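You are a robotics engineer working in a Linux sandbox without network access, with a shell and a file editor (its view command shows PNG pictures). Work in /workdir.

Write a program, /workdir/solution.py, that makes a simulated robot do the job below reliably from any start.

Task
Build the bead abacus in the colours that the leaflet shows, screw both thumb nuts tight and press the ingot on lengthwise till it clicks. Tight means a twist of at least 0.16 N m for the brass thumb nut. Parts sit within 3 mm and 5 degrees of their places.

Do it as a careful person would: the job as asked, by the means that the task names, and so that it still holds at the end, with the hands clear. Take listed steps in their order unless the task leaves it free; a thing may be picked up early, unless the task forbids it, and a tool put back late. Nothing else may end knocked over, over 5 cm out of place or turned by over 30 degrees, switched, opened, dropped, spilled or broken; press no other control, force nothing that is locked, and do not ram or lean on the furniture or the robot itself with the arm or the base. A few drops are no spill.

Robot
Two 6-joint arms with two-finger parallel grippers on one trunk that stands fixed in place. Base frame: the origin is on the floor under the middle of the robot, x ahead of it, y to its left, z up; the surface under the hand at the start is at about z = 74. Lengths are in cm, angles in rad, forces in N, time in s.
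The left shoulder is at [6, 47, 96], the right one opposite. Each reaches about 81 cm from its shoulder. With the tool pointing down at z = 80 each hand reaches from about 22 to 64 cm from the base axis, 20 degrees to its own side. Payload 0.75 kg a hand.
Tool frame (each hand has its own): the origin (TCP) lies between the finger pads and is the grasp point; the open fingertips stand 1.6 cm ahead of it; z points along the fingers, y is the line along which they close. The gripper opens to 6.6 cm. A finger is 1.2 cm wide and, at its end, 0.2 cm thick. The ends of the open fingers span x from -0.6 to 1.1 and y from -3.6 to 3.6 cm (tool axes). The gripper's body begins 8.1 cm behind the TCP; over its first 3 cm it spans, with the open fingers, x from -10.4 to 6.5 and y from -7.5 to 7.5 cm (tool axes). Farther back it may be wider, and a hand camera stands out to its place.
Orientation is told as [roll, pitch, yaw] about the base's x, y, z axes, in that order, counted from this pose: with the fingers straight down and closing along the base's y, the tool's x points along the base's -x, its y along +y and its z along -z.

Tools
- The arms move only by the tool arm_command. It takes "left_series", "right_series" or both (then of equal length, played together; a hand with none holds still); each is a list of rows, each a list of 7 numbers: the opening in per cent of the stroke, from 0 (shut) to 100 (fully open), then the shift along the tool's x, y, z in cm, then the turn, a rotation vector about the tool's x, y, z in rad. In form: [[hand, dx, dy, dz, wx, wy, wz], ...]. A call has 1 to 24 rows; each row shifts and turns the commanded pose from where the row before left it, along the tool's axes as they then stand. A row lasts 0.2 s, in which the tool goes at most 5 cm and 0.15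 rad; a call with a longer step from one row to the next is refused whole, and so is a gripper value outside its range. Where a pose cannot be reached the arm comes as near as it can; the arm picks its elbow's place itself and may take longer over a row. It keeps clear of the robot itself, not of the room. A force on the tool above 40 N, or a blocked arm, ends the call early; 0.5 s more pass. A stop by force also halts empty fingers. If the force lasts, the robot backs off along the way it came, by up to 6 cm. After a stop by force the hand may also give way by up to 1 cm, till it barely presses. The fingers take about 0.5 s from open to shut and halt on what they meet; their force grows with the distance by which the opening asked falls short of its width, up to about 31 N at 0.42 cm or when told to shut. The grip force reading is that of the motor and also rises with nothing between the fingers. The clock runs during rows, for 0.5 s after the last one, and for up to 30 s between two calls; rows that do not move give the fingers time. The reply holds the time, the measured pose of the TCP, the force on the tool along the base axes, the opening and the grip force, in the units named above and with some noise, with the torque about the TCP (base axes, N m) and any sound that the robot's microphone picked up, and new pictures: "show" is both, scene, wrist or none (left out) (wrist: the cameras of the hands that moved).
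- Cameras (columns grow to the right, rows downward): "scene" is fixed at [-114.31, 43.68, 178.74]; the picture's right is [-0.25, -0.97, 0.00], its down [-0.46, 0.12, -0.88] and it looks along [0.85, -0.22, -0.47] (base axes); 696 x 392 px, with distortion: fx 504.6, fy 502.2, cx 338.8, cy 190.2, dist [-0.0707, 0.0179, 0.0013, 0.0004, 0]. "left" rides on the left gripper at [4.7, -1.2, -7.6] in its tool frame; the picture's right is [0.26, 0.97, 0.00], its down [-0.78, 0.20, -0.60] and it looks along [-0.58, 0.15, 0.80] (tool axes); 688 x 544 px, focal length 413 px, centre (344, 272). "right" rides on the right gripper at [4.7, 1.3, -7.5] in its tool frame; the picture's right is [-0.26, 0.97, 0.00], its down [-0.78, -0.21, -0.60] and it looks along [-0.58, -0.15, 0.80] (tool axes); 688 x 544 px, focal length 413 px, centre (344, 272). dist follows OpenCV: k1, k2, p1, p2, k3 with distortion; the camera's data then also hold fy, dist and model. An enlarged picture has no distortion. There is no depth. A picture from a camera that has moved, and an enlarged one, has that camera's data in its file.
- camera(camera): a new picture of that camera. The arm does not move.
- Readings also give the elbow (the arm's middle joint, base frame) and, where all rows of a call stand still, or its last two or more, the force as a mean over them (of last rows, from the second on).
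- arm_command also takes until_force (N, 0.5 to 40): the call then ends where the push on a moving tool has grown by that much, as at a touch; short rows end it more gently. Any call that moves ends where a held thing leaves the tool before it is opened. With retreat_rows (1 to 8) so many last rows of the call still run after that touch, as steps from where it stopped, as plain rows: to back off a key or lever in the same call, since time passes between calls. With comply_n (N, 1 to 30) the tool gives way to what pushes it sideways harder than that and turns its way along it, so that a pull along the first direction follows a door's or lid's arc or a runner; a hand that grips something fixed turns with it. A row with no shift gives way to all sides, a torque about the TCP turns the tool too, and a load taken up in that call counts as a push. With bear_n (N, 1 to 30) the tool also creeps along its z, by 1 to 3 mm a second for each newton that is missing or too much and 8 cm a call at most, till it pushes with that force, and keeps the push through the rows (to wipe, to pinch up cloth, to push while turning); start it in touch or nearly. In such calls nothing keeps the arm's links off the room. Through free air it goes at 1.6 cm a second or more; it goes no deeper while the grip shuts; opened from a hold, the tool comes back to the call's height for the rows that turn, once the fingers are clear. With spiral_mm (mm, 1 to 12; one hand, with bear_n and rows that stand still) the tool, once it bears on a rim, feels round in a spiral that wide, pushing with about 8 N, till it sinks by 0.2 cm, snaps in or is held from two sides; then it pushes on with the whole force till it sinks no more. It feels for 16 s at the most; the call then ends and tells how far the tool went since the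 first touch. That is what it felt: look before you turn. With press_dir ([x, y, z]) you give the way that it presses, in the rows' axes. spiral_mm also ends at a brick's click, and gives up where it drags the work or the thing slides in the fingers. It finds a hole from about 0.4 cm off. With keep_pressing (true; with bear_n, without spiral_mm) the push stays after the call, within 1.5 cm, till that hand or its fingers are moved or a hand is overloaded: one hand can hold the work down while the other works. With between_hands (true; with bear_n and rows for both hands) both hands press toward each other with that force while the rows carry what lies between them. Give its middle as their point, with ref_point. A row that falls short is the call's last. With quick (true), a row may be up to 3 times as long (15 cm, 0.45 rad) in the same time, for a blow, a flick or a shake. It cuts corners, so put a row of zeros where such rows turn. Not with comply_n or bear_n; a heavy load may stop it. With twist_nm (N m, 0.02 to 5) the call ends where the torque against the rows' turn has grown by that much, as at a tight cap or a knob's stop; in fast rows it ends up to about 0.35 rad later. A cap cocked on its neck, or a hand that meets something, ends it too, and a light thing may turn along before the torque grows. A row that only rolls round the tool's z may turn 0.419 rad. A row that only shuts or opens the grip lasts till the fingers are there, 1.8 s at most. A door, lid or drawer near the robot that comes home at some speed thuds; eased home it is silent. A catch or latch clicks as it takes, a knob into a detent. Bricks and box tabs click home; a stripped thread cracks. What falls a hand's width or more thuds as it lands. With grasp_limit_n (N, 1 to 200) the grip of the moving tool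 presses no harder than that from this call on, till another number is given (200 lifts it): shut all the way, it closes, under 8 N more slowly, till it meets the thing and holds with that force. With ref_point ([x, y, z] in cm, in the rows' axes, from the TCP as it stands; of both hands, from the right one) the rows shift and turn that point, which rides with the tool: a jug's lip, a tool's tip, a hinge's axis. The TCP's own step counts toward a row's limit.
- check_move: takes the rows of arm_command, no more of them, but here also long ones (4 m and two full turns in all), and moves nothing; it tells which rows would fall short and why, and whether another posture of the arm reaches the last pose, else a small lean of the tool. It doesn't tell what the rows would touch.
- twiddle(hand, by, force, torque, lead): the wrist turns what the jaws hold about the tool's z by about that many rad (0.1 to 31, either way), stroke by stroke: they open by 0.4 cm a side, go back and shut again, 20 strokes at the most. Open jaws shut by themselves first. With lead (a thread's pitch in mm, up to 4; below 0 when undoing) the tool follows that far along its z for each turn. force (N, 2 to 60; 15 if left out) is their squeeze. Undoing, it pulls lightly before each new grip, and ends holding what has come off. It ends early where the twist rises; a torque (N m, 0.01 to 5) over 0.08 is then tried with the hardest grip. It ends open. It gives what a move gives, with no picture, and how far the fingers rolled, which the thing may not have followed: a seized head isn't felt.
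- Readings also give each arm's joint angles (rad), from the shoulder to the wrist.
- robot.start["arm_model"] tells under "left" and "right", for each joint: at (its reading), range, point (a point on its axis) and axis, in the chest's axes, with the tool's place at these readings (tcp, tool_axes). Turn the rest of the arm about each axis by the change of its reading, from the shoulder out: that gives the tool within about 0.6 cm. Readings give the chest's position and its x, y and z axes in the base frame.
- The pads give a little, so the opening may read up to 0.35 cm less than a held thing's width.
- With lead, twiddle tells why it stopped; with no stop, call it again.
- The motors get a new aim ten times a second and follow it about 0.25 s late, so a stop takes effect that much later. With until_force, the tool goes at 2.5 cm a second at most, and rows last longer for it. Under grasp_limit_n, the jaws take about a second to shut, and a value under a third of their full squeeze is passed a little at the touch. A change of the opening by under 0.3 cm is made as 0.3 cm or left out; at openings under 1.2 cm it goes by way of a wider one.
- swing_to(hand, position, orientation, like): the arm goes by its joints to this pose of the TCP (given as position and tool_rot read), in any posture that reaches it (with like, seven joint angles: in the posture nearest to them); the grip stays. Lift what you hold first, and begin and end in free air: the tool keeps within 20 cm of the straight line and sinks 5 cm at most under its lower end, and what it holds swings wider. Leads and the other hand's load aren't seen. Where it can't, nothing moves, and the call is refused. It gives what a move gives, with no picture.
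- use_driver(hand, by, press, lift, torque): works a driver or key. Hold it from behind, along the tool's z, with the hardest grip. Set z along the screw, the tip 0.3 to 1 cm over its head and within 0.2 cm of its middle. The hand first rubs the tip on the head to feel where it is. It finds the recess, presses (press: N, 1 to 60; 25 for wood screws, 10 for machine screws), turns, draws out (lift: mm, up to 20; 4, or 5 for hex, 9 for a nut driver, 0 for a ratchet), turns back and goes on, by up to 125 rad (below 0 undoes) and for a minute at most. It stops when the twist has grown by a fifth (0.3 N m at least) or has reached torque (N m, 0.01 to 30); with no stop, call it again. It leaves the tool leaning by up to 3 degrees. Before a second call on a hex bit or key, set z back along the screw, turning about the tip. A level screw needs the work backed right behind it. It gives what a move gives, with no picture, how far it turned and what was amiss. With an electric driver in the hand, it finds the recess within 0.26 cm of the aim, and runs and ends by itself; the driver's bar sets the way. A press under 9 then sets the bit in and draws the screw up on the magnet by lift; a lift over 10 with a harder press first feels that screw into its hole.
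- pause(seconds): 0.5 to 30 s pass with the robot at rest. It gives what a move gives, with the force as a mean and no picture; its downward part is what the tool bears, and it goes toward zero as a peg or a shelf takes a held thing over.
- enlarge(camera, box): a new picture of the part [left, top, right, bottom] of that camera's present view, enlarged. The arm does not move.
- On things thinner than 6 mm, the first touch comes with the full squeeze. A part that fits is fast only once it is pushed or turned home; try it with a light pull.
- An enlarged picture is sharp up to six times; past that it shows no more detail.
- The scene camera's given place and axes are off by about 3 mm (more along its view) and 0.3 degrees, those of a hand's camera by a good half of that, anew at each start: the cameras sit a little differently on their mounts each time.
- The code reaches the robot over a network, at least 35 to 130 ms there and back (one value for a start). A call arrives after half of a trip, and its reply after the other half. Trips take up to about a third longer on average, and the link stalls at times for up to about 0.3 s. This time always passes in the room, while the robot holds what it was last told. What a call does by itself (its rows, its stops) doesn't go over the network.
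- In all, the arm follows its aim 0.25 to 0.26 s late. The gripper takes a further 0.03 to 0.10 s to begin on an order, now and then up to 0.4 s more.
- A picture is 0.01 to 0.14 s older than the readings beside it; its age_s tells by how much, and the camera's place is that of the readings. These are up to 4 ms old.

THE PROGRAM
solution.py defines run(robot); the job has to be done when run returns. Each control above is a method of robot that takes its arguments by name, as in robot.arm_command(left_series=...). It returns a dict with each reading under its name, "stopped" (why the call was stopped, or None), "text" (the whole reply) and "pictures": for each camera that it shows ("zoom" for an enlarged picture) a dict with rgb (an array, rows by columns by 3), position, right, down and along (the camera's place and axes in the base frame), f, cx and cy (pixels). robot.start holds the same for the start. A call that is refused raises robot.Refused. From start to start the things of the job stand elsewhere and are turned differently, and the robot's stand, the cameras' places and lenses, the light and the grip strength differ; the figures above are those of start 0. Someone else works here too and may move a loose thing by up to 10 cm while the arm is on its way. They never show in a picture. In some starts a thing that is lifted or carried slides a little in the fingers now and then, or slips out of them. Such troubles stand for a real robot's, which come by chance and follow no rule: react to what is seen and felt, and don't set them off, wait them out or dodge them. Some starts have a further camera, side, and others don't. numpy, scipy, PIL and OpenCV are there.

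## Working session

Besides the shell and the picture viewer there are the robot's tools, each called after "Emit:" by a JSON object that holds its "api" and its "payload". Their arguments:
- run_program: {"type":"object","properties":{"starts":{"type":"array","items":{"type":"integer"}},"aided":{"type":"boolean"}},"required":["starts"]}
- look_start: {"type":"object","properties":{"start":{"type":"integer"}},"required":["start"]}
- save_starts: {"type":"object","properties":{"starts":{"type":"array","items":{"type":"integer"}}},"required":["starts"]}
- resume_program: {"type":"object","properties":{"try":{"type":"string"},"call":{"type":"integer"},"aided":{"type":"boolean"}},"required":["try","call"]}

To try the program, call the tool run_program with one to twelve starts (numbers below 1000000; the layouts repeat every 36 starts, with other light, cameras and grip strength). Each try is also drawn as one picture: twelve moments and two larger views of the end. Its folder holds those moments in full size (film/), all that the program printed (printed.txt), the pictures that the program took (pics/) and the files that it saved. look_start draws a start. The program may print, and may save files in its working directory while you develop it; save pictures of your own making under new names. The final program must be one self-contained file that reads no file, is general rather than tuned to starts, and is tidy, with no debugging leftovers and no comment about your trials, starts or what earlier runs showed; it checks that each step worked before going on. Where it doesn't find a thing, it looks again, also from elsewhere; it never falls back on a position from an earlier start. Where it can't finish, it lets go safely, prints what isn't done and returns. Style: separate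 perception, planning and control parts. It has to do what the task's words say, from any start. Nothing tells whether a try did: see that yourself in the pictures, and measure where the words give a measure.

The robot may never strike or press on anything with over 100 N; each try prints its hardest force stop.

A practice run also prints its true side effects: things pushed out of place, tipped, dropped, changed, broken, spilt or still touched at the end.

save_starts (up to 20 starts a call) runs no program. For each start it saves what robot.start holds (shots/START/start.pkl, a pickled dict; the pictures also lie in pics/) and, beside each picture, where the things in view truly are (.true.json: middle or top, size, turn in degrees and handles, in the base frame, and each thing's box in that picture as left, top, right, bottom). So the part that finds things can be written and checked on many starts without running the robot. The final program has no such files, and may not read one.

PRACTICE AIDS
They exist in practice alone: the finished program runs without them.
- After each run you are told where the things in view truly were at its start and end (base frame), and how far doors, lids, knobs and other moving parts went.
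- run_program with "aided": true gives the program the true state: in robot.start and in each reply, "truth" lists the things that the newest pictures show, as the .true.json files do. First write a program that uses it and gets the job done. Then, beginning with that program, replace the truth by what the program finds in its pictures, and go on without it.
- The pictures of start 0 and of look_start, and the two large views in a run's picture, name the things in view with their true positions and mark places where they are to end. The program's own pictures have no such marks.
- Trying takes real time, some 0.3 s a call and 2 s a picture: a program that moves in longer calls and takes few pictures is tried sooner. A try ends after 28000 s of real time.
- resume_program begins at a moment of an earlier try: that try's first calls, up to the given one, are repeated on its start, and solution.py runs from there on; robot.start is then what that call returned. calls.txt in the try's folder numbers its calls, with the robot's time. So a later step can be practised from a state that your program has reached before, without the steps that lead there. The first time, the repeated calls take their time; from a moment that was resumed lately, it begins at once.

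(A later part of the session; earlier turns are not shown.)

View /workdir/tmp/endfilm_026.png

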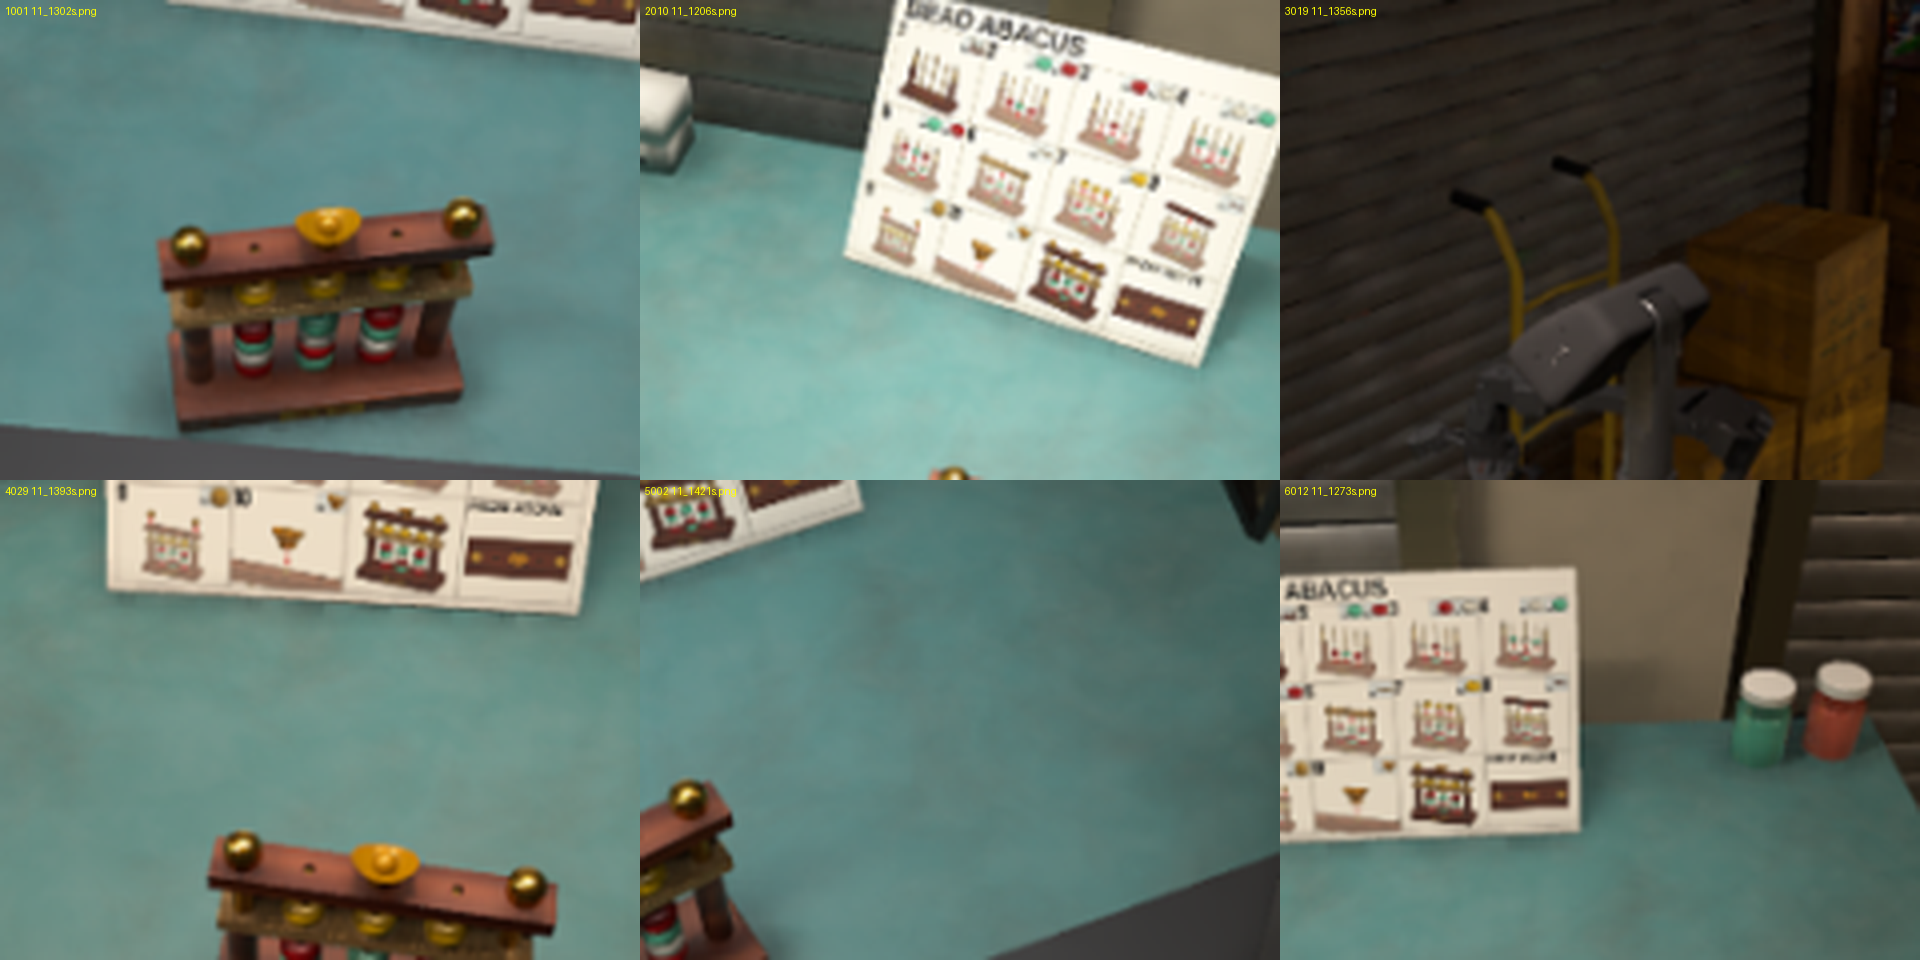

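Emit:
{"api": "run_program", "payload": {"starts": [7004,8013,9022,10031,11018,12027]}}

```text
start 7004: the program ran to its end; ended at 1057 s after 631 calls; force stops 0; side effects: none; picture: runs/027_start7004/film.png
truly, at the start (base frame, cm): abacus foot middle [44.7, -8.4, 82.7], turned -94.0 degrees; abacus bead middle [45.6, 19.5, 74.8], turned -90.0 degrees; abacus bead middle [31.5, 3.4, 74.8], turned 83.0 degrees; abacus bead middle [32.4, 17.3, 74.8], turned -68.0 degrees; abacus bead middle [52.8, -12.8, 74.8], turned 111.0 degrees; abacus bead middle [61.5, 15.8, 74.8], turned -77.0 degrees; abacus bead middle [26.1, -20.5, 74.8], turned 37.0 degrees; abacus bead middle [61.9, -19.1, 74.8], turned -9.0 degrees; abacus bead middle [28.7, -4.7, 74.8], turned -97.0 degrees; abacus bead middle [42.5, 9.9, 74.8], turned -23.0 degrees; abacus bead middle [53.9, -26.8, 74.8], turned 72.0 degrees; abacus bead middle [34.4, -18.6, 74.8], turned 23.0 degrees; abacus bead middle [56.2, -18.7, 74.8], turned -2.0 degrees; abacus bead middle [56.8, 0.7, 74.8], turned -64.0 degrees; abacus bead middle [39.7, -32.6, 74.8], turned -93.0 degrees; abacus bead middle [61.9, 7.1, 74.8], turned 50.0 degrees
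truly, at the end (base frame, cm): abacus foot middle [29.5, -0.7, 82.7], turned -78.0 degrees; abacus bead middle [29.5, -0.7, 78.8], turned -126.0 degrees; abacus bead middle [28.6, 3.7, 80.4], turned 90.0 degrees; abacus bead middle [28.6, 3.6, 82.0], turned -66.0 degrees; abacus bead middle [28.6, 3.7, 78.8], turned 146.0 degrees; abacus bead middle [67.5, 12.9, 74.8], turned -61.0 degrees; abacus bead middle [30.3, -5.0, 78.8], turned 46.0 degrees; abacus bead middle [30.4, -5.0, 80.4], turned 33.0 degrees; abacus bead middle [29.5, -0.7, 80.4], turned -116.0 degrees; abacus bead middle [29.5, -0.7, 77.2], turned -43.0 degrees; abacus bead middle [30.3, -4.9, 77.2], turned 77.0 degrees; abacus bead middle [29.5, -0.7, 82.0], turned 19.0 degrees; abacus bead middle [28.6, 3.6, 77.2], turned -40.0 degrees; abacus bead middle [56.8, 0.7, 74.8], turned -64.0 degrees; abacus bead middle [39.7, -32.6, 74.8], turned -93.0 degrees; abacus bead middle [61.9, 7.1, 74.8], turned 50.0 degrees
Setback: the ingot part isn't where it was
Setback: the fingers didn't close on the red
Setback: the fingers didn't close on the red
Setback: the fingers didn't close on the red
Setback: the fingers didn't close on the red
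Setback: the fingers didn't close on the red
Setback: a part is missing or out of reach
Not done: the fourth row of beads, the beam, the upper row of beads, the top rail, the thumb nuts, the ingot

start 8013: the program ran to its end; ended at 1299 s after 791 calls; force stops 0; side effects: none; picture: runs/027_start8013/film.png
truly, at the start (base frame, cm): abacus foot middle [41.0, -3.0, 82.7], turned -90.0 degrees; abacus bead middle [38.0, 24.9, 74.8], turned -53.0 degrees; abacus bead middle [42.2, 11.2, 74.8], turned -10.0 degrees; abacus bead middle [40.9, -33.9, 74.8], turned 63.0 degrees; abacus bead middle [49.4, 14.2, 74.8], turned -61.0 degrees; abacus bead middle [38.7, -21.3, 74.8], turned 21.0 degrees; abacus bead middle [52.8, -16.0, 74.8], turned 62.0 degrees; abacus bead middle [50.9, -5.3, 74.8], turned 98.0 degrees; abacus bead middle [31.5, -14.3, 74.8], turned 58.0 degrees; abacus bead middle [32.9, -27.5, 74.8], turned 49.0 degrees; abacus beam middle [57.5, 32.0, 74.6], turned -31.0 degrees; abacus top rail middle [36.9, -45.4, 74.7], turned 2.0 degrees; brass thumb nut middle [29.6, -35.6, 75.1], turned 73.0 degrees; brass thumb nut middle [31.8, -1.0, 75.1], turned 124.0 degrees; lucky ingot middle [30.2, 17.4, 75.2], turned 63.0 degrees; leaflet middle [71.4, -10.2, 87.3], turned -79.0 degrees
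truly, at the end (base frame, cm): abacus foot middle [29.5, -0.4, 82.7], turned -93.0 degrees; abacus bead middle [29.5, -0.4, 82.0], turned -39.0 degrees; abacus bead middle [29.7, 4.0, 77.2], turned -29.0 degrees; abacus bead middle [29.2, -4.8, 78.8], turned -146.0 degrees; abacus bead middle [29.8, 4.1, 82.0], turned -87.0 degrees; abacus bead middle [29.5, -0.4, 80.4], turned 114.0 degrees; abacus bead middle [29.8, 4.0, 80.4], turned -124.0 degrees; abacus bead middle [29.8, 4.0, 78.8], turned 94.0 degrees; abacus bead middle [29.2, -4.8, 82.0], turned -12.0 degrees; abacus bead middle [29.2, -4.8, 80.4], turned 81.0 degrees; abacus bead middle [29.5, -0.4, 78.8], turned 78.0 degrees; abacus bead middle [29.5, -0.3, 86.6], turned -56.0 degrees; abacus bead middle [29.2, -4.8, 86.6], turned 126.0 degrees; abacus bead middle [29.8, 4.0, 86.6], turned 87.0 degrees; abacus beam middle [29.5, -0.3, 85.2], turned -93.0 degrees; abacus top rail middle [29.5, -0.4, 89.9], turned 87.0 degrees
Setback: the fingers didn't close on the yellow
A nut is tight at 0.210 N m after 6.21 turns.
A nut is tight at 0.210 N m after 6.25 turns.
The ingot has clicked.
The abacus is built.

start 9022: the program ran to its end; ended at 1323 s after 796 calls; force stops 0; side effects: none; picture: runs/027_start9022/film.png
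truly, at the start (base frame, cm): abacus foot middle [41.0, 1.9, 82.7], turned -90.0 degrees; abacus bead middle [45.0, 42.8, 74.8], turned -149.0 degrees; abacus bead middle [49.7, 11.5, 74.8], turned -21.0 degrees; abacus bead middle [24.2, 26.5, 74.8], turned -85.0 degrees; abacus bead middle [42.8, -30.3, 74.8], turned 10.0 degrees; abacus bead middle [21.6, 17.1, 74.8], turned -16.0 degrees; abacus bead middle [48.5, -19.1, 74.8], turned -3.0 degrees; abacus bead middle [30.9, 5.2, 74.8], turned -123.0 degrees; abacus bead middle [51.2, 36.1, 74.8], turned -44.0 degrees; abacus bead middle [29.8, -5.0, 74.8], turned 2.0 degrees; abacus bead middle [30.2, -13.2, 74.8], turned 86.0 degrees; abacus bead middle [25.7, -19.0, 74.8], turned -70.0 degrees; abacus bead middle [40.4, -19.6, 74.8], turned 27.0 degrees; abacus bead middle [49.4, 5.9, 74.8], turned -44.0 degrees; abacus bead middle [50.2, -11.1, 74.8], turned 10.0 degrees; abacus bead middle [31.1, 35.7, 74.8], turned 121.0 degrees
truly, at the end (base frame, cm): abacus foot middle [28.5, 0.4, 82.7], turned -100.0 degrees; abacus bead middle [29.3, 4.8, 77.2], turned -170.0 degrees; abacus bead middle [28.5, 0.4, 77.2], turned -47.0 degrees; abacus bead middle [28.5, 0.4, 78.8], turned -1.0 degrees; abacus bead middle [28.5, 0.4, 80.4], turned -8.0 degrees; abacus bead middle [27.7, -3.9, 77.2], turned 90.0 degrees; abacus bead middle [29.3, 4.8, 78.8], turned 52.0 degrees; abacus bead middle [28.6, 0.4, 82.0], turned -140.0 degrees; abacus bead middle [27.8, -3.9, 78.8], turned -108.0 degrees; abacus bead middle [27.8, -3.9, 80.4], turned -16.0 degrees; abacus bead middle [29.3, 4.8, 82.0], turned 30.0 degrees; abacus bead middle [29.3, 4.8, 80.4], turned -139.0 degrees; abacus bead middle [27.8, -3.9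, 82.0], turned 92.0 degrees; abacus bead middle [27.7, -3.9, 86.6], turned -68.0 degrees; abacus bead middle [28.5, 0.4, 86.6], turned 31.0 degrees; abacus bead middle [29.2, 4.8, 86.6], turned 114.0 degrees
A nut is tight at 0.210 N m after 6.16 turns.
Setback: the right hand doesn't get to where it should
A nut is tight at 0.210 N m after 6.15 turns.
The ingot has clicked.
The abacus is built.

start 10031: the program ran to its end; ended at 1275 s after 776 calls; force stops 0; side effects: none; picture: runs/027_start10031/film.png
truly, at the start (base frame, cm): abacus foot middle [46.0, -3.0, 82.7], turned -90.0 degrees; abacus bead middle [54.5, 0.3, 74.8], turned -81.0 degrees; abacus bead middle [31.9, 3.7, 74.8], turned 62.0 degrees; abacus bead middle [26.5, 24.5, 74.8], turned 168.0 degrees; abacus bead middle [54.2, -14.1, 74.8], turned -56.0 degrees; abacus bead middle [27.4, 33.7, 74.8], turned 149.0 degrees; abacus bead middle [38.5, -27.3, 74.8], turned -162.0 degrees; abacus bead middle [35.7, 10.7, 74.8], turned -165.0 degrees; abacus bead middle [57.1, 20.1, 74.8], turned 84.0 degrees; abacus bead middle [34.2, 30.4, 74.8], turned -42.0 degrees; abacus bead middle [31.2, -19.3, 74.8], turned 120.0 degrees; abacus bead middle [38.0, -5.6, 74.8], turned -122.0 degrees; abacus bead middle [39.7, -19.8, 74.8], turned 164.0 degrees; abacus bead middle [30.1, 14.8, 74.8], turned -94.0 degrees; abacus bead middle [25.9, -6.8, 74.8], turned -95.0 degrees; abacus bead middle [30.7, -12.1, 74.8], turned 91.0 degrees
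truly, at the end (base frame, cm): abacus foot middle [27.4, -0.2, 82.7], turned -91.0 degrees; abacus bead middle [27.4, -0.2, 78.8], turned -87.0 degrees; abacus bead middle [27.3, -4.6, 80.4], turned 38.0 degrees; abacus bead middle [27.5, 4.3, 82.0], turned 150.0 degrees; abacus bead middle [27.3, -4.5, 78.8], turned -28.0 degrees; abacus bead middle [27.3, -4.6, 82.0], turned -136.0 degrees; abacus bead middle [27.5, 4.2, 78.8], turned -74.0 degrees; abacus bead middle [27.4, 4.3, 80.4], turned -120.0 degrees; abacus bead middle [27.4, -0.2, 80.4], turned 69.0 degrees; abacus bead middle [27.4, -0.2, 82.0], turned -90.0 degrees; abacus bead middle [27.3, -4.6, 77.2], turned 171.0 degrees; abacus bead middle [27.4, -0.1, 77.2], turned -139.0 degrees; abacus bead middle [27.5, 4.2, 77.2], turned 126.0 degrees; abacus bead middle [27.5, 4.3, 86.6], turned 7.0 degrees; abacus bead middle [27.3, -4.5, 86.6], turned -172.0 degrees; abacus bead middle [27.3, -0.1, 86.6], turned 17.0 degrees
Setback: the red part isn't where it was
A nut is tight at 0.210 N m after 6.19 turns.
A nut is tight at 0.210 N m after 6.18 turns.
The ingot has clicked.
The abacus is built.

start 11018: the program ran to its end; ended at 1232 s after 784 calls; force stops 0; side effects: none; picture: runs/027_start11018/film.png
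truly, at the start (base frame, cm): abacus foot middle [44.3, 8.6, 82.7], turned -91.0 degrees; abacus bead middle [30.1, 3.6, 74.8], turned -127.0 degrees; abacus bead middle [37.9, 31.4, 74.8], turned -2.0 degrees; abacus bead middle [30.8, 46.6, 74.8], turned 107.0 degrees; abacus bead middle [56.7, -13.7, 74.8], turned -168.0 degrees; abacus bead middle [41.5, 23.4, 74.8], turned -38.0 degrees; abacus bead middle [54.7, 2.5, 74.8], turned 71.0 degrees; abacus bead middle [23.2, 32.0, 74.8], turned 105.0 degrees; abacus bead middle [24.6, 20.9, 74.8], turned 118.0 degrees; abacus bead middle [56.7, 24.3, 74.8], turned 134.0 degrees; abacus bead middle [31.2, 12.3, 74.8], turned 177.0 degrees; abacus bead middle [28.1, -13.0, 74.8], turned -30.0 degrees; abacus bead middle [53.8, 10.7, 74.8], turned 68.0 degrees; abacus bead middle [21.6, 8.1, 74.8], turned 35.0 degrees; abacus bead middle [24.7, -3.6, 74.8], turned -156.0 degrees; abacus bead middle [35.2, 21.5, 74.8], turned 123.0 degrees
truly, at the end (base frame, cm): abacus foot middle [27.1, -0.3, 82.7], turned -101.0 degrees; abacus bead middle [26.2, -4.7, 82.0], turned -131.0 degrees; abacus bead middle [27.9, 4.0, 80.4], turned -42.0 degrees; abacus bead middle [27.9, 3.9, 82.0], turned 39.0 degrees; abacus bead middle [27.0, -0.4, 80.4], turned -134.0 degrees; abacus bead middle [27.9, 4.0, 77.2], turned -32.0 degrees; abacus bead middle [26.2, -4.7, 78.8], turned 49.0 degrees; abacus bead middle [26.2, -4.7, 80.4], turned -176.0 degrees; abacus bead middle [27.9, 4.0, 78.8], turned 60.0 degrees; abacus bead middle [27.1, -0.4, 77.2], turned 94.0 degrees; abacus bead middle [27.0, -0.3, 78.8], turned -162.0 degrees; abacus bead middle [27.1, -0.4, 82.0], turned -115.0 degrees; abacus bead middle [26.2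, -4.7, 77.2], turned 27.0 degrees; abacus bead middle [27.9, 4.0, 86.6], turned -155.0 degrees; abacus bead middle [26.2, -4.7, 86.6], turned 102.0 degrees; abacus bead middle [27.0, -0.3, 86.6], turned 91.0 degrees
A nut is tight at 0.210 N m after 6.17 turns.
A nut is tight at 0.210 N m after 6.15 turns.
The ingot has clicked.
The abacus is built.

start 12027: the program ran to its end; ended at 1261 s after 810 calls; force stops 0; side effects: none; picture: runs/027_start12027/film.png
truly, at the start (base frame, cm): abacus foot middle [38.3, 5.0, 82.7], turned 96.0 degrees; abacus bead middle [40.0, 25.2, 74.8], turned -176.0 degrees; abacus bead middle [60.6, 14.1, 74.8], turned 177.0 degrees; abacus bead middle [53.4, 30.5, 74.8], turned 23.0 degrees; abacus bead middle [40.0, -25.6, 74.8], turned 93.0 degrees; abacus bead middle [62.3, 31.9, 74.8], turned -131.0 degrees; abacus bead middle [26.5, 14.5, 74.8], turned -76.0 degrees; abacus bead middle [55.3, 11.0, 74.8], turned -34.0 degrees; abacus bead middle [34.4, 25.4, 74.8], turned -174.0 degrees; abacus bead middle [36.8, 38.8, 74.8], turned 146.0 degrees; abacus bead middle [37.8, -13.9, 74.8], turned 136.0 degrees; abacus bead middle [61.1, -9.2, 74.8], turned 146.0 degrees; abacus bead middle [50.8, -5.3, 74.8], turned -139.0 degrees; abacus bead middle [36.5, 48.5, 74.8], turned 106.0 degrees; abacus bead middle [48.4, -21.8, 74.8], turned 165.0 degrees; abacus bead middle [53.4, 23.9, 74.8], turned -21.0 degrees
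truly, at the end (base frame, cm): abacus foot middle [28.1, 0.6, 82.7], turned 73.0 degrees; abacus bead middle [28.1, 0.6, 78.8], turned 88.0 degrees; abacus bead middle [26.8, -3.6, 80.4], turned 129.0 degrees; abacus bead middle [29.5, 4.7, 77.2], turned -40.0 degrees; abacus bead middle [28.1, 0.5, 80.4], turned 15.0 degrees; abacus bead middle [26.8, -3.6, 77.2], turned 167.0 degrees; abacus bead middle [29.5, 4.8, 78.8], turned -99.0 degrees; abacus bead middle [28.1, 0.6, 77.2], turned -82.0 degrees; abacus bead middle [26.8, -3.6, 78.8], turned -148.0 degrees; abacus bead middle [29.5, 4.8, 80.4], turned 81.0 degrees; abacus bead middle [29.5, 4.8, 82.0], turned 76.0 degrees; abacus bead middle [28.1, 0.6, 82.0], turned 80.0 degrees; abacus bead middle [26.8, -3.6, 82.0], turned -126.0 degrees; abacus bead middle [29.5, 4.8, 86.6], turned 31.0 degrees; abacus bead middle [28.2, 0.6, 86.6], turned -79.0 degrees; abacus bead middle [26.8, -3.6, 86.6], turned -65.0 degrees
A nut is tight at 0.210 N m after 6.18 turns.
A nut is tight at 0.210 N m after 6.25 turns.
The ingot has clicked.
The abacus is built.
```

```bash
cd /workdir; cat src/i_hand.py
```

```text
# ---------------------------------------------------------------- control: handling the parts

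TIGHT = 0.16            # N m, the least twist on a nut
PITCH = 0.1             # of the studs' thread
THREAD = 0.6            # how far a nut goes down its stud till it meets the rail
PAD_MIDDLE = 0.3        # along the tool's x; a nut that is twisted hard rolls out of any other grip
SNAP_FORCE = 28.0       # N, the hardest push on the ingot


class Hand:
    """What one arm does with the parts. Every action checks its outcome or raises a Setback."""

    def __init__(self, arm, scene, rings=()):
        self.arm, self.scene = arm, scene
        self.rings = rings          # the room that the other arm takes, if it isn't parked
        self.held = None            # the part in the fingers, with its pose in the tool frame

    def travel(self, tool):
        arm, scene = self.arm, self.scene
        balls = hand_balls(arm.sign, max(arm.opening, arm.width))
        if self.held:
            balls = np.vstack([balls, part_balls(self.held.kind, self.held.pose)])
        heavy = self.held is not None and self.held.kind == "foot"
        room = Room(scene, without=scene.foot if heavy else None, rings=self.rings)
        way = room.route(arm.model, arm.q, arm.joints_for(tool), balls)
        if way is None:
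            raise Setback(f"the {arm.side} arm has no clear way")
        arm.follow(way, speed=0.35 if heavy else 0.8 if self.held else 1.0)

    def park(self):
        self.arm.opening = FULL_OPENING
        self.travel(station(self.arm, *PARKED))

    def rise(self, height, speed=0.3):
        self.arm.move(shifted(self.arm.pose, UP * height), speed)

    def settle(self, tool, point, heights):
        """Brings a point of the tool near its place, within the given heights above it."""
        for _ in range(4):
            self.arm.move(tool, speed=0.25)
            miss = apply(self.arm.pose, point) - apply(tool, point)
            if norm(miss[:2]) < 0.45 and heights[0] < miss[2] < heights[1]:
                return
            if miss[2] > 0.8:
                break
        if norm(miss) > 0.7:
            raise Setback(f"the {self.arm.side} hand doesn't get to where it should")

    def close_on(self, kind):
        self.arm.grip(0.0)
        if abs(self.arm.width - grip_width(kind)) > 0.35:
            raise Setback(f"the fingers didn't close on the {kind}")

    def let_go(self, room=0.8):
        self.arm.relax()
        self.arm.grip(min(self.arm.width + room, FULL_OPENING))
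        self.held = None

    # picking up and setting down

    def perform(self, task):
        """Carries out a task; if it fails with the part in hand, puts that back first."""
        unladen, origin = self.arm.bias, None
        try:
            origin = self.pick(task.part, task.tool)
            self.rise(LIFT, speed=0.2)
            if task.slot:
                self.fit(task.slot)
            else:
                self.set_down(task.drop, unladen)
                task.part.pose = task.goal
                self.scene.parts += [task.part] * (task.part is not self.scene.foot)
        except Lost:
            raise
        except Setback:
            if origin is None:
                self.scene.misses.append(task.tool)
            elif self.held and self.arm.width > 0.3:
                self.rise(2.0)
                self.set_down(origin, unladen)
            raise

    def refasten(self, task):
        """Grips a part that already stands on its pin, and fastens it."""
        self.pick(task.part, task.tool)
        self.finish(task.slot, self.scene.foot.pose, standing=task.part.pose)

    def pick(self, part, tool):
        """Grips a part that a close look has confirmed; returns the tool's pose."""
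        arm, scene = self.arm, self.scene
        held = inv(tool) @ part.pose
        arm.opening, arm.sounds = opening_for(part.kind), ""
        self.travel(backed_off(tool, LOOK_BACK))
        view = arm.view()
        found = locate_foot(view, scene, part.pose) if part is scene.foot else locate_part(view, scene, part)
        if found is None:
            raise Setback(f"the {part.kind} part isn't where it was")
        tool = upright(*found[:3, 3], yaw_of(found)) @ inv(held)
        arm.move(backed_off(tool, 2.2))
        self.settle(tool, (0, 0, 1), heights=(-0.4, 0.2))
        arm.aim(tool, (0, 0, 1), tolerance=(0.15, 0.03))
        self.close_on(part.kind)
        if part.kind in BARS:               # one that lies askew swings into line with the fingers
            grip = pose(apply(arm.pose, (0, 0, 1)))
            found = grip @ upright(0, 0, 0, wrap(yaw_of(tool) - yaw_of(found), np.pi)) @ inv(grip) @ found
        held = inv(arm.pose) @ found
        held[1, 3] = 0.0
        self.held = Part(part.kind, held)
        if part is not scene.foot:
            self.measure_hold(arm.view())
        scene.parts = [other for other in scene.parts if other is not part]
        return arm.pose

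    def set_down(self, tool, unladen):
        """The last bit goes by the command that suits an empty hand, so the table takes the load."""
        arm = self.arm
        self.travel(shifted(tool, LIFT * UP))
        arm.move(shifted(tool, 1.3 * UP), speed=0.2)
        if self.held.kind == "foot":
            arm.bias = unladen
        arm.move(tool, speed=0.1, free=False)
        if arm.width < 0.3:
            raise Setback(f"the {self.held.kind} part was lost on the way")
        self.let_go(room=1.5)
        arm.move(backed_off(arm.pose, LOOK_BACK), speed=0.3)

    # putting parts on the pins

    def measure_hold(self, view):
        held = locate_held(view, self.arm.pose, self.held)
        if held is None:
            raise Setback(f"the {self.held.kind} part doesn't show between the fingers")
        self.held.pose = held

    def measure_foot(self, view, expected, reach):
        """The foot's pose in this view, past the held part."""
        held = (SHAPES[self.held.kind], self.arm.pose @ self.held.pose)
        foot = locate_foot(view, self.scene, expected, [held], reach)
        if foot is not None:
            self.scene.place_foot(foot)
        return foot

    def height_in(self, foot):
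        """How high the held part's underside is in the foot."""
        return (inv(foot) @ self.arm.pose @ self.held.pose)[2, 3]

    def fit(self, slot):
        arm, scene, tried = self.arm, self.scene, []
        for _ in range(4):
            (tool,), (cost,) = fittings(arm, slot, self.held.pose[None], Room(scene))
            sighting = plan_sighting(arm, scene, slot, tool, self.held.pose, tried)
            if cost == np.inf or sighting is None:
                break
            tried.append(sighting)
            self.travel(sighting)
            view = arm.view()
            self.measure_hold(view)
            foot = self.measure_foot(view, scene.foot.pose, reach=2)
            if foot is None and len(tried) > 1:
                raise Setback("the foot isn't where it was")
            if foot is not None and (foot := self.thread(slot, foot)) is not None:
                return self.finish(slot, foot)
            scene.misses.append(tool)
        raise Setback(f"the {slot.kind} part doesn't go on its pin")

    def thread(self, slot, foot):
        """Lowers the held part over its pin's tip. Returns the foot's pose, or None after a miss."""
        arm, tip = self.arm, tip_of(slot)

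        def goal(height):
            return over_pin(slot, foot, height, arm.pose, self.held.pose)

        arm.move(goal(max(tip + 1.5, 18.3)))
        self.settle(goal(tip + 0.65), self.held.pose[:3, 3], heights=(-0.35, 0.5))
        view = arm.view()
        self.measure_hold(view)
        closer = self.measure_foot(view, foot, reach=0) if slot.kind in ROUND else None
        foot = foot if closer is None else closer
        point = self.held.pose[:3, 3]
        arm.aim(goal(tip), point, tolerance=(0.08, 0.1 if slot.kind in ROUND else 0.012), sinking=True)
        depth, enough = {"nut": (0.6, None), "ingot": (0.8, 0.35)}.get(slot.kind, (1.0, 0.45))
        short = arm.sink(self.height_in(foot) - tip + depth, point)
        if slot.kind == "nut":
            threaded = self.start_nut(foot, touching=short > 0.2)
        else:
            self.measure_hold(arm.view())
            threaded = self.height_in(foot) < tip - enough
        if not threaded:
            self.rise(2.0)
        return foot if threaded else None

    def finish(self, slot, foot, standing=None):
        """Takes a threaded part home, fastens it if it is one to be fastened, and withdraws.

        `standing` is the pose of a part that was found on its pin, rather than just put there.
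        """
        arm = self.arm
        if slot.kind == "nut":
            self.held = None
            gap = THREAD if standing is None else standing[2, 3] - self.scene.table - RAIL_TOP
            with Hand(arm.partner, self.scene, swept_rings(arm.model, arm.q)).steadying():
                self.screw((self.scene.table + foot[2, 3]) / 2 + RAIL_TOP, gap, counted=standing is None)
        elif slot.kind == "ingot":
            self.snap(foot)
        elif slot.kind in BARS:
            self.slide_down(slot, foot)
        else:
            arm.sink(max(self.height_in(foot) - release_height(slot), 0.0))
        self.let_go()
        self.scene.mounted.append(slot)
        self.withdraw()

    def withdraw(self):
        """Straight up, till the fingertips are above the abacus."""
        height = self.scene.table + RAIL_TOP + 5.5 - self.arm.pose[2, 3]
        for _ in range(steps := int(np.ceil(height / 5))):
            self.rise(height / steps)

    def slide_down(self, slot, foot):
        seat, point = release_height(slot), self.held.pose[:3, 3]
        for _ in range(12):
            if self.height_in(foot) < seat + 0.25:
                return
            goal = over_pin(slot, foot, max(self.height_in(foot) - 1.2, seat), self.arm.pose, self.held.pose)
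            self.arm.move(goal, speed=0.1, free=False)
            self.arm.aim(goal, point, tolerance=(0.15, 0.015))
        self.rise(tip_of(slot) - self.height_in(foot))
        raise Setback(f"the {slot.kind} sticks on the way down")

    def snap(self, foot):
        """Sets the threaded ingot lengthwise, and presses harder and harder till it clicks."""
        arm = self.arm
        skew, self.held = wrap(yaw_of(inv(foot) @ arm.pose @ self.held.pose), np.pi), None
        if abs(skew) > 0.02:
            arm.roll(skew, per_row=0.1)
        for _ in range(3):
            over = arm.pose[:2, 3]
            for _ in range(12):
                arm.press(3.5, over)
                if "snap" in arm.sounds or "click" in arm.sounds:
                    print("The ingot has clicked.")
                    return
                if arm.push > SNAP_FORCE:
                    break
            self.let_go()                   # the fingers may have slid down on to the rail
            self.rise(0.5)
            self.close_on("ingot")
        raise Setback("the ingot doesn't click")

    # screwing

    def start_nut(self, foot, touching):
        """Gives the nut a first turn, and tries with a light pull whether its thread has caught."""
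        arm = self.arm
        nut, self.held = self.held, None
        if not touching:
            arm.sink(0.5)
        arm.roll(0.7, per_row=0.15)
        seat = arm.pose[2, 3]
        arm.sink(-0.7)
        before, height = arm.view(), arm.pose[2, 3]
        for pull in (1.0, 1.2, 1.4, 1.6, 1.8):
            if arm.pose[2, 3] < height + 0.7:
                arm.sink(-pull)
        caught = not stayed_put(before, arm.view(), self.scene.shape_of(self.scene.foot), foot,
                                (SHAPES["nut"], arm.pose @ nut.pose))
        for _ in range(2):
            if caught and arm.pose[2, 3] > seat + 0.15:
                arm.sink(arm.pose[2, 3] - seat + 0.3)
        self.held = nut
        return caught

    def release_nut(self):
        with suppress(Lost):
            self.arm.relax()
        self.arm.grip(opening_for("nut"))

    def take_nut(self, place, height, grip):
        """Winds the open hand back and grips the nut on its stud, at the tool's point `grip`.

        Two looks from opposite sides cancel the camera's errors.
        """
        arm, aside = self.arm, []

        def over_nut(point):
            return pose([*place, height + 1.05], tool_axes(yaw_of(arm.pose) + np.pi)) @ inv(pose(point))

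        self.release_nut()
        arm.aim(over_nut((0, 0, 1)), (0, 0, 1), tolerance=(0.45, 0.2))
        for roll in (STROKE[0] + np.pi, STROKE[0]):
            arm.roll(roll - arm.rolled, per_row=0.38)
            if (seen := locate_nut(arm.view(), upright(*place, height))) is not None:
                aside.append(seen[:2, 3] - apply(arm.pose, (0, 0, 1))[:2])
        if not aside:
            raise Setback("the nut doesn't show on its stud")
        place = apply(arm.pose, (0, 0, 1))[:2] + np.mean(aside, 0)
        tool = over_nut(grip)
        if lean_of(arm.pose) > 0.03 or abs(arm.pose[2, 3] - tool[2, 3]) > 0.15:
            self.settle(tool, grip, heights=(-0.15, 0.15))
        arm.aim(tool, grip, tolerance=(0.08, 0.2))
        self.close_on("nut")

    @contextmanager
    def steadying(self):
        """Holds the rail's free end, so that the abacus can't turn along with the other hand."""
        arm = self.arm
        tool, cost = steadying(arm, Room(self.scene, rings=self.rings))
        if cost == np.inf:
            raise Setback("the other hand can't get at the abacus")
        arm.opening = opening_for("rail") + 0.8
        self.travel(backed_off(tool, LOOK_BACK))
        if (foot := locate_foot(arm.view(), self.scene, self.scene.foot.pose)) is not None:
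            grip = inv(self.scene.foot.pose) @ tool
            self.scene.place_foot(foot)
            tool = self.scene.foot.pose @ grip
        try:
            arm.move(backed_off(tool, 2.2))
            self.settle(tool, (0, 0, 1), heights=(-0.3, 0.25))
            arm.aim(tool, (0, 0, 1), tolerance=(0.2, 0.04))
            self.close_on("rail")
            arm.relax()
            yield
        finally:
            arm.grip(opening_for("rail") + 0.8)
            arm.move(backed_off(tool, LOOK_BACK), speed=0.3)
            self.park()

    def screw(self, rail_top, gap, counted):
        """Turns the gripped nut down, stroke by stroke, till it is tight.

        It stands `gap` above the rail. If that is `counted` from the thread's start, the twist
        need not be watched before the last bit.
        """
        arm, margin, resisted, first_gap = self.arm, 0.05, False, gap
        place = apply(arm.pose, (0, 0, 1))[:2]
        for stroke in range(20):
            free_turn = counted * (2 * np.pi * gap / PITCH - 0.9)
            watched = free_turn < 0.3
            grip = (PAD_MIDDLE * watched, 0, 1)
            if stroke or watched:
                self.take_nut(place, rail_top + max(gap, 0.0), grip)
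            place, start, resisted_before, resisted = apply(arm.pose, grip)[:2], arm.rolled, resisted, False
            with suppress(Lost):
                if watched:
                    resisted = arm.twist_up(TIGHT + margin, grip)
                else:
                    arm.roll(min(free_turn, STROKE[1] - start), per_row=0.25)
            gap -= PITCH * (arm.rolled - start) / (2 * np.pi)
            if resisted and (resisted_before or counted and gap < 0):
                turns = (first_gap - gap) / PITCH
                print(f"A nut is tight at {TIGHT + margin:.3f} N m after {turns:.2f} turns.")
                return self.release_nut()
            if gap < -PITCH / 4 and not resisted:
                margin = max(0.7 * margin, 0.015)       # the fingers slip short of that twist
        raise Setback("the nut doesn't come tight")
```

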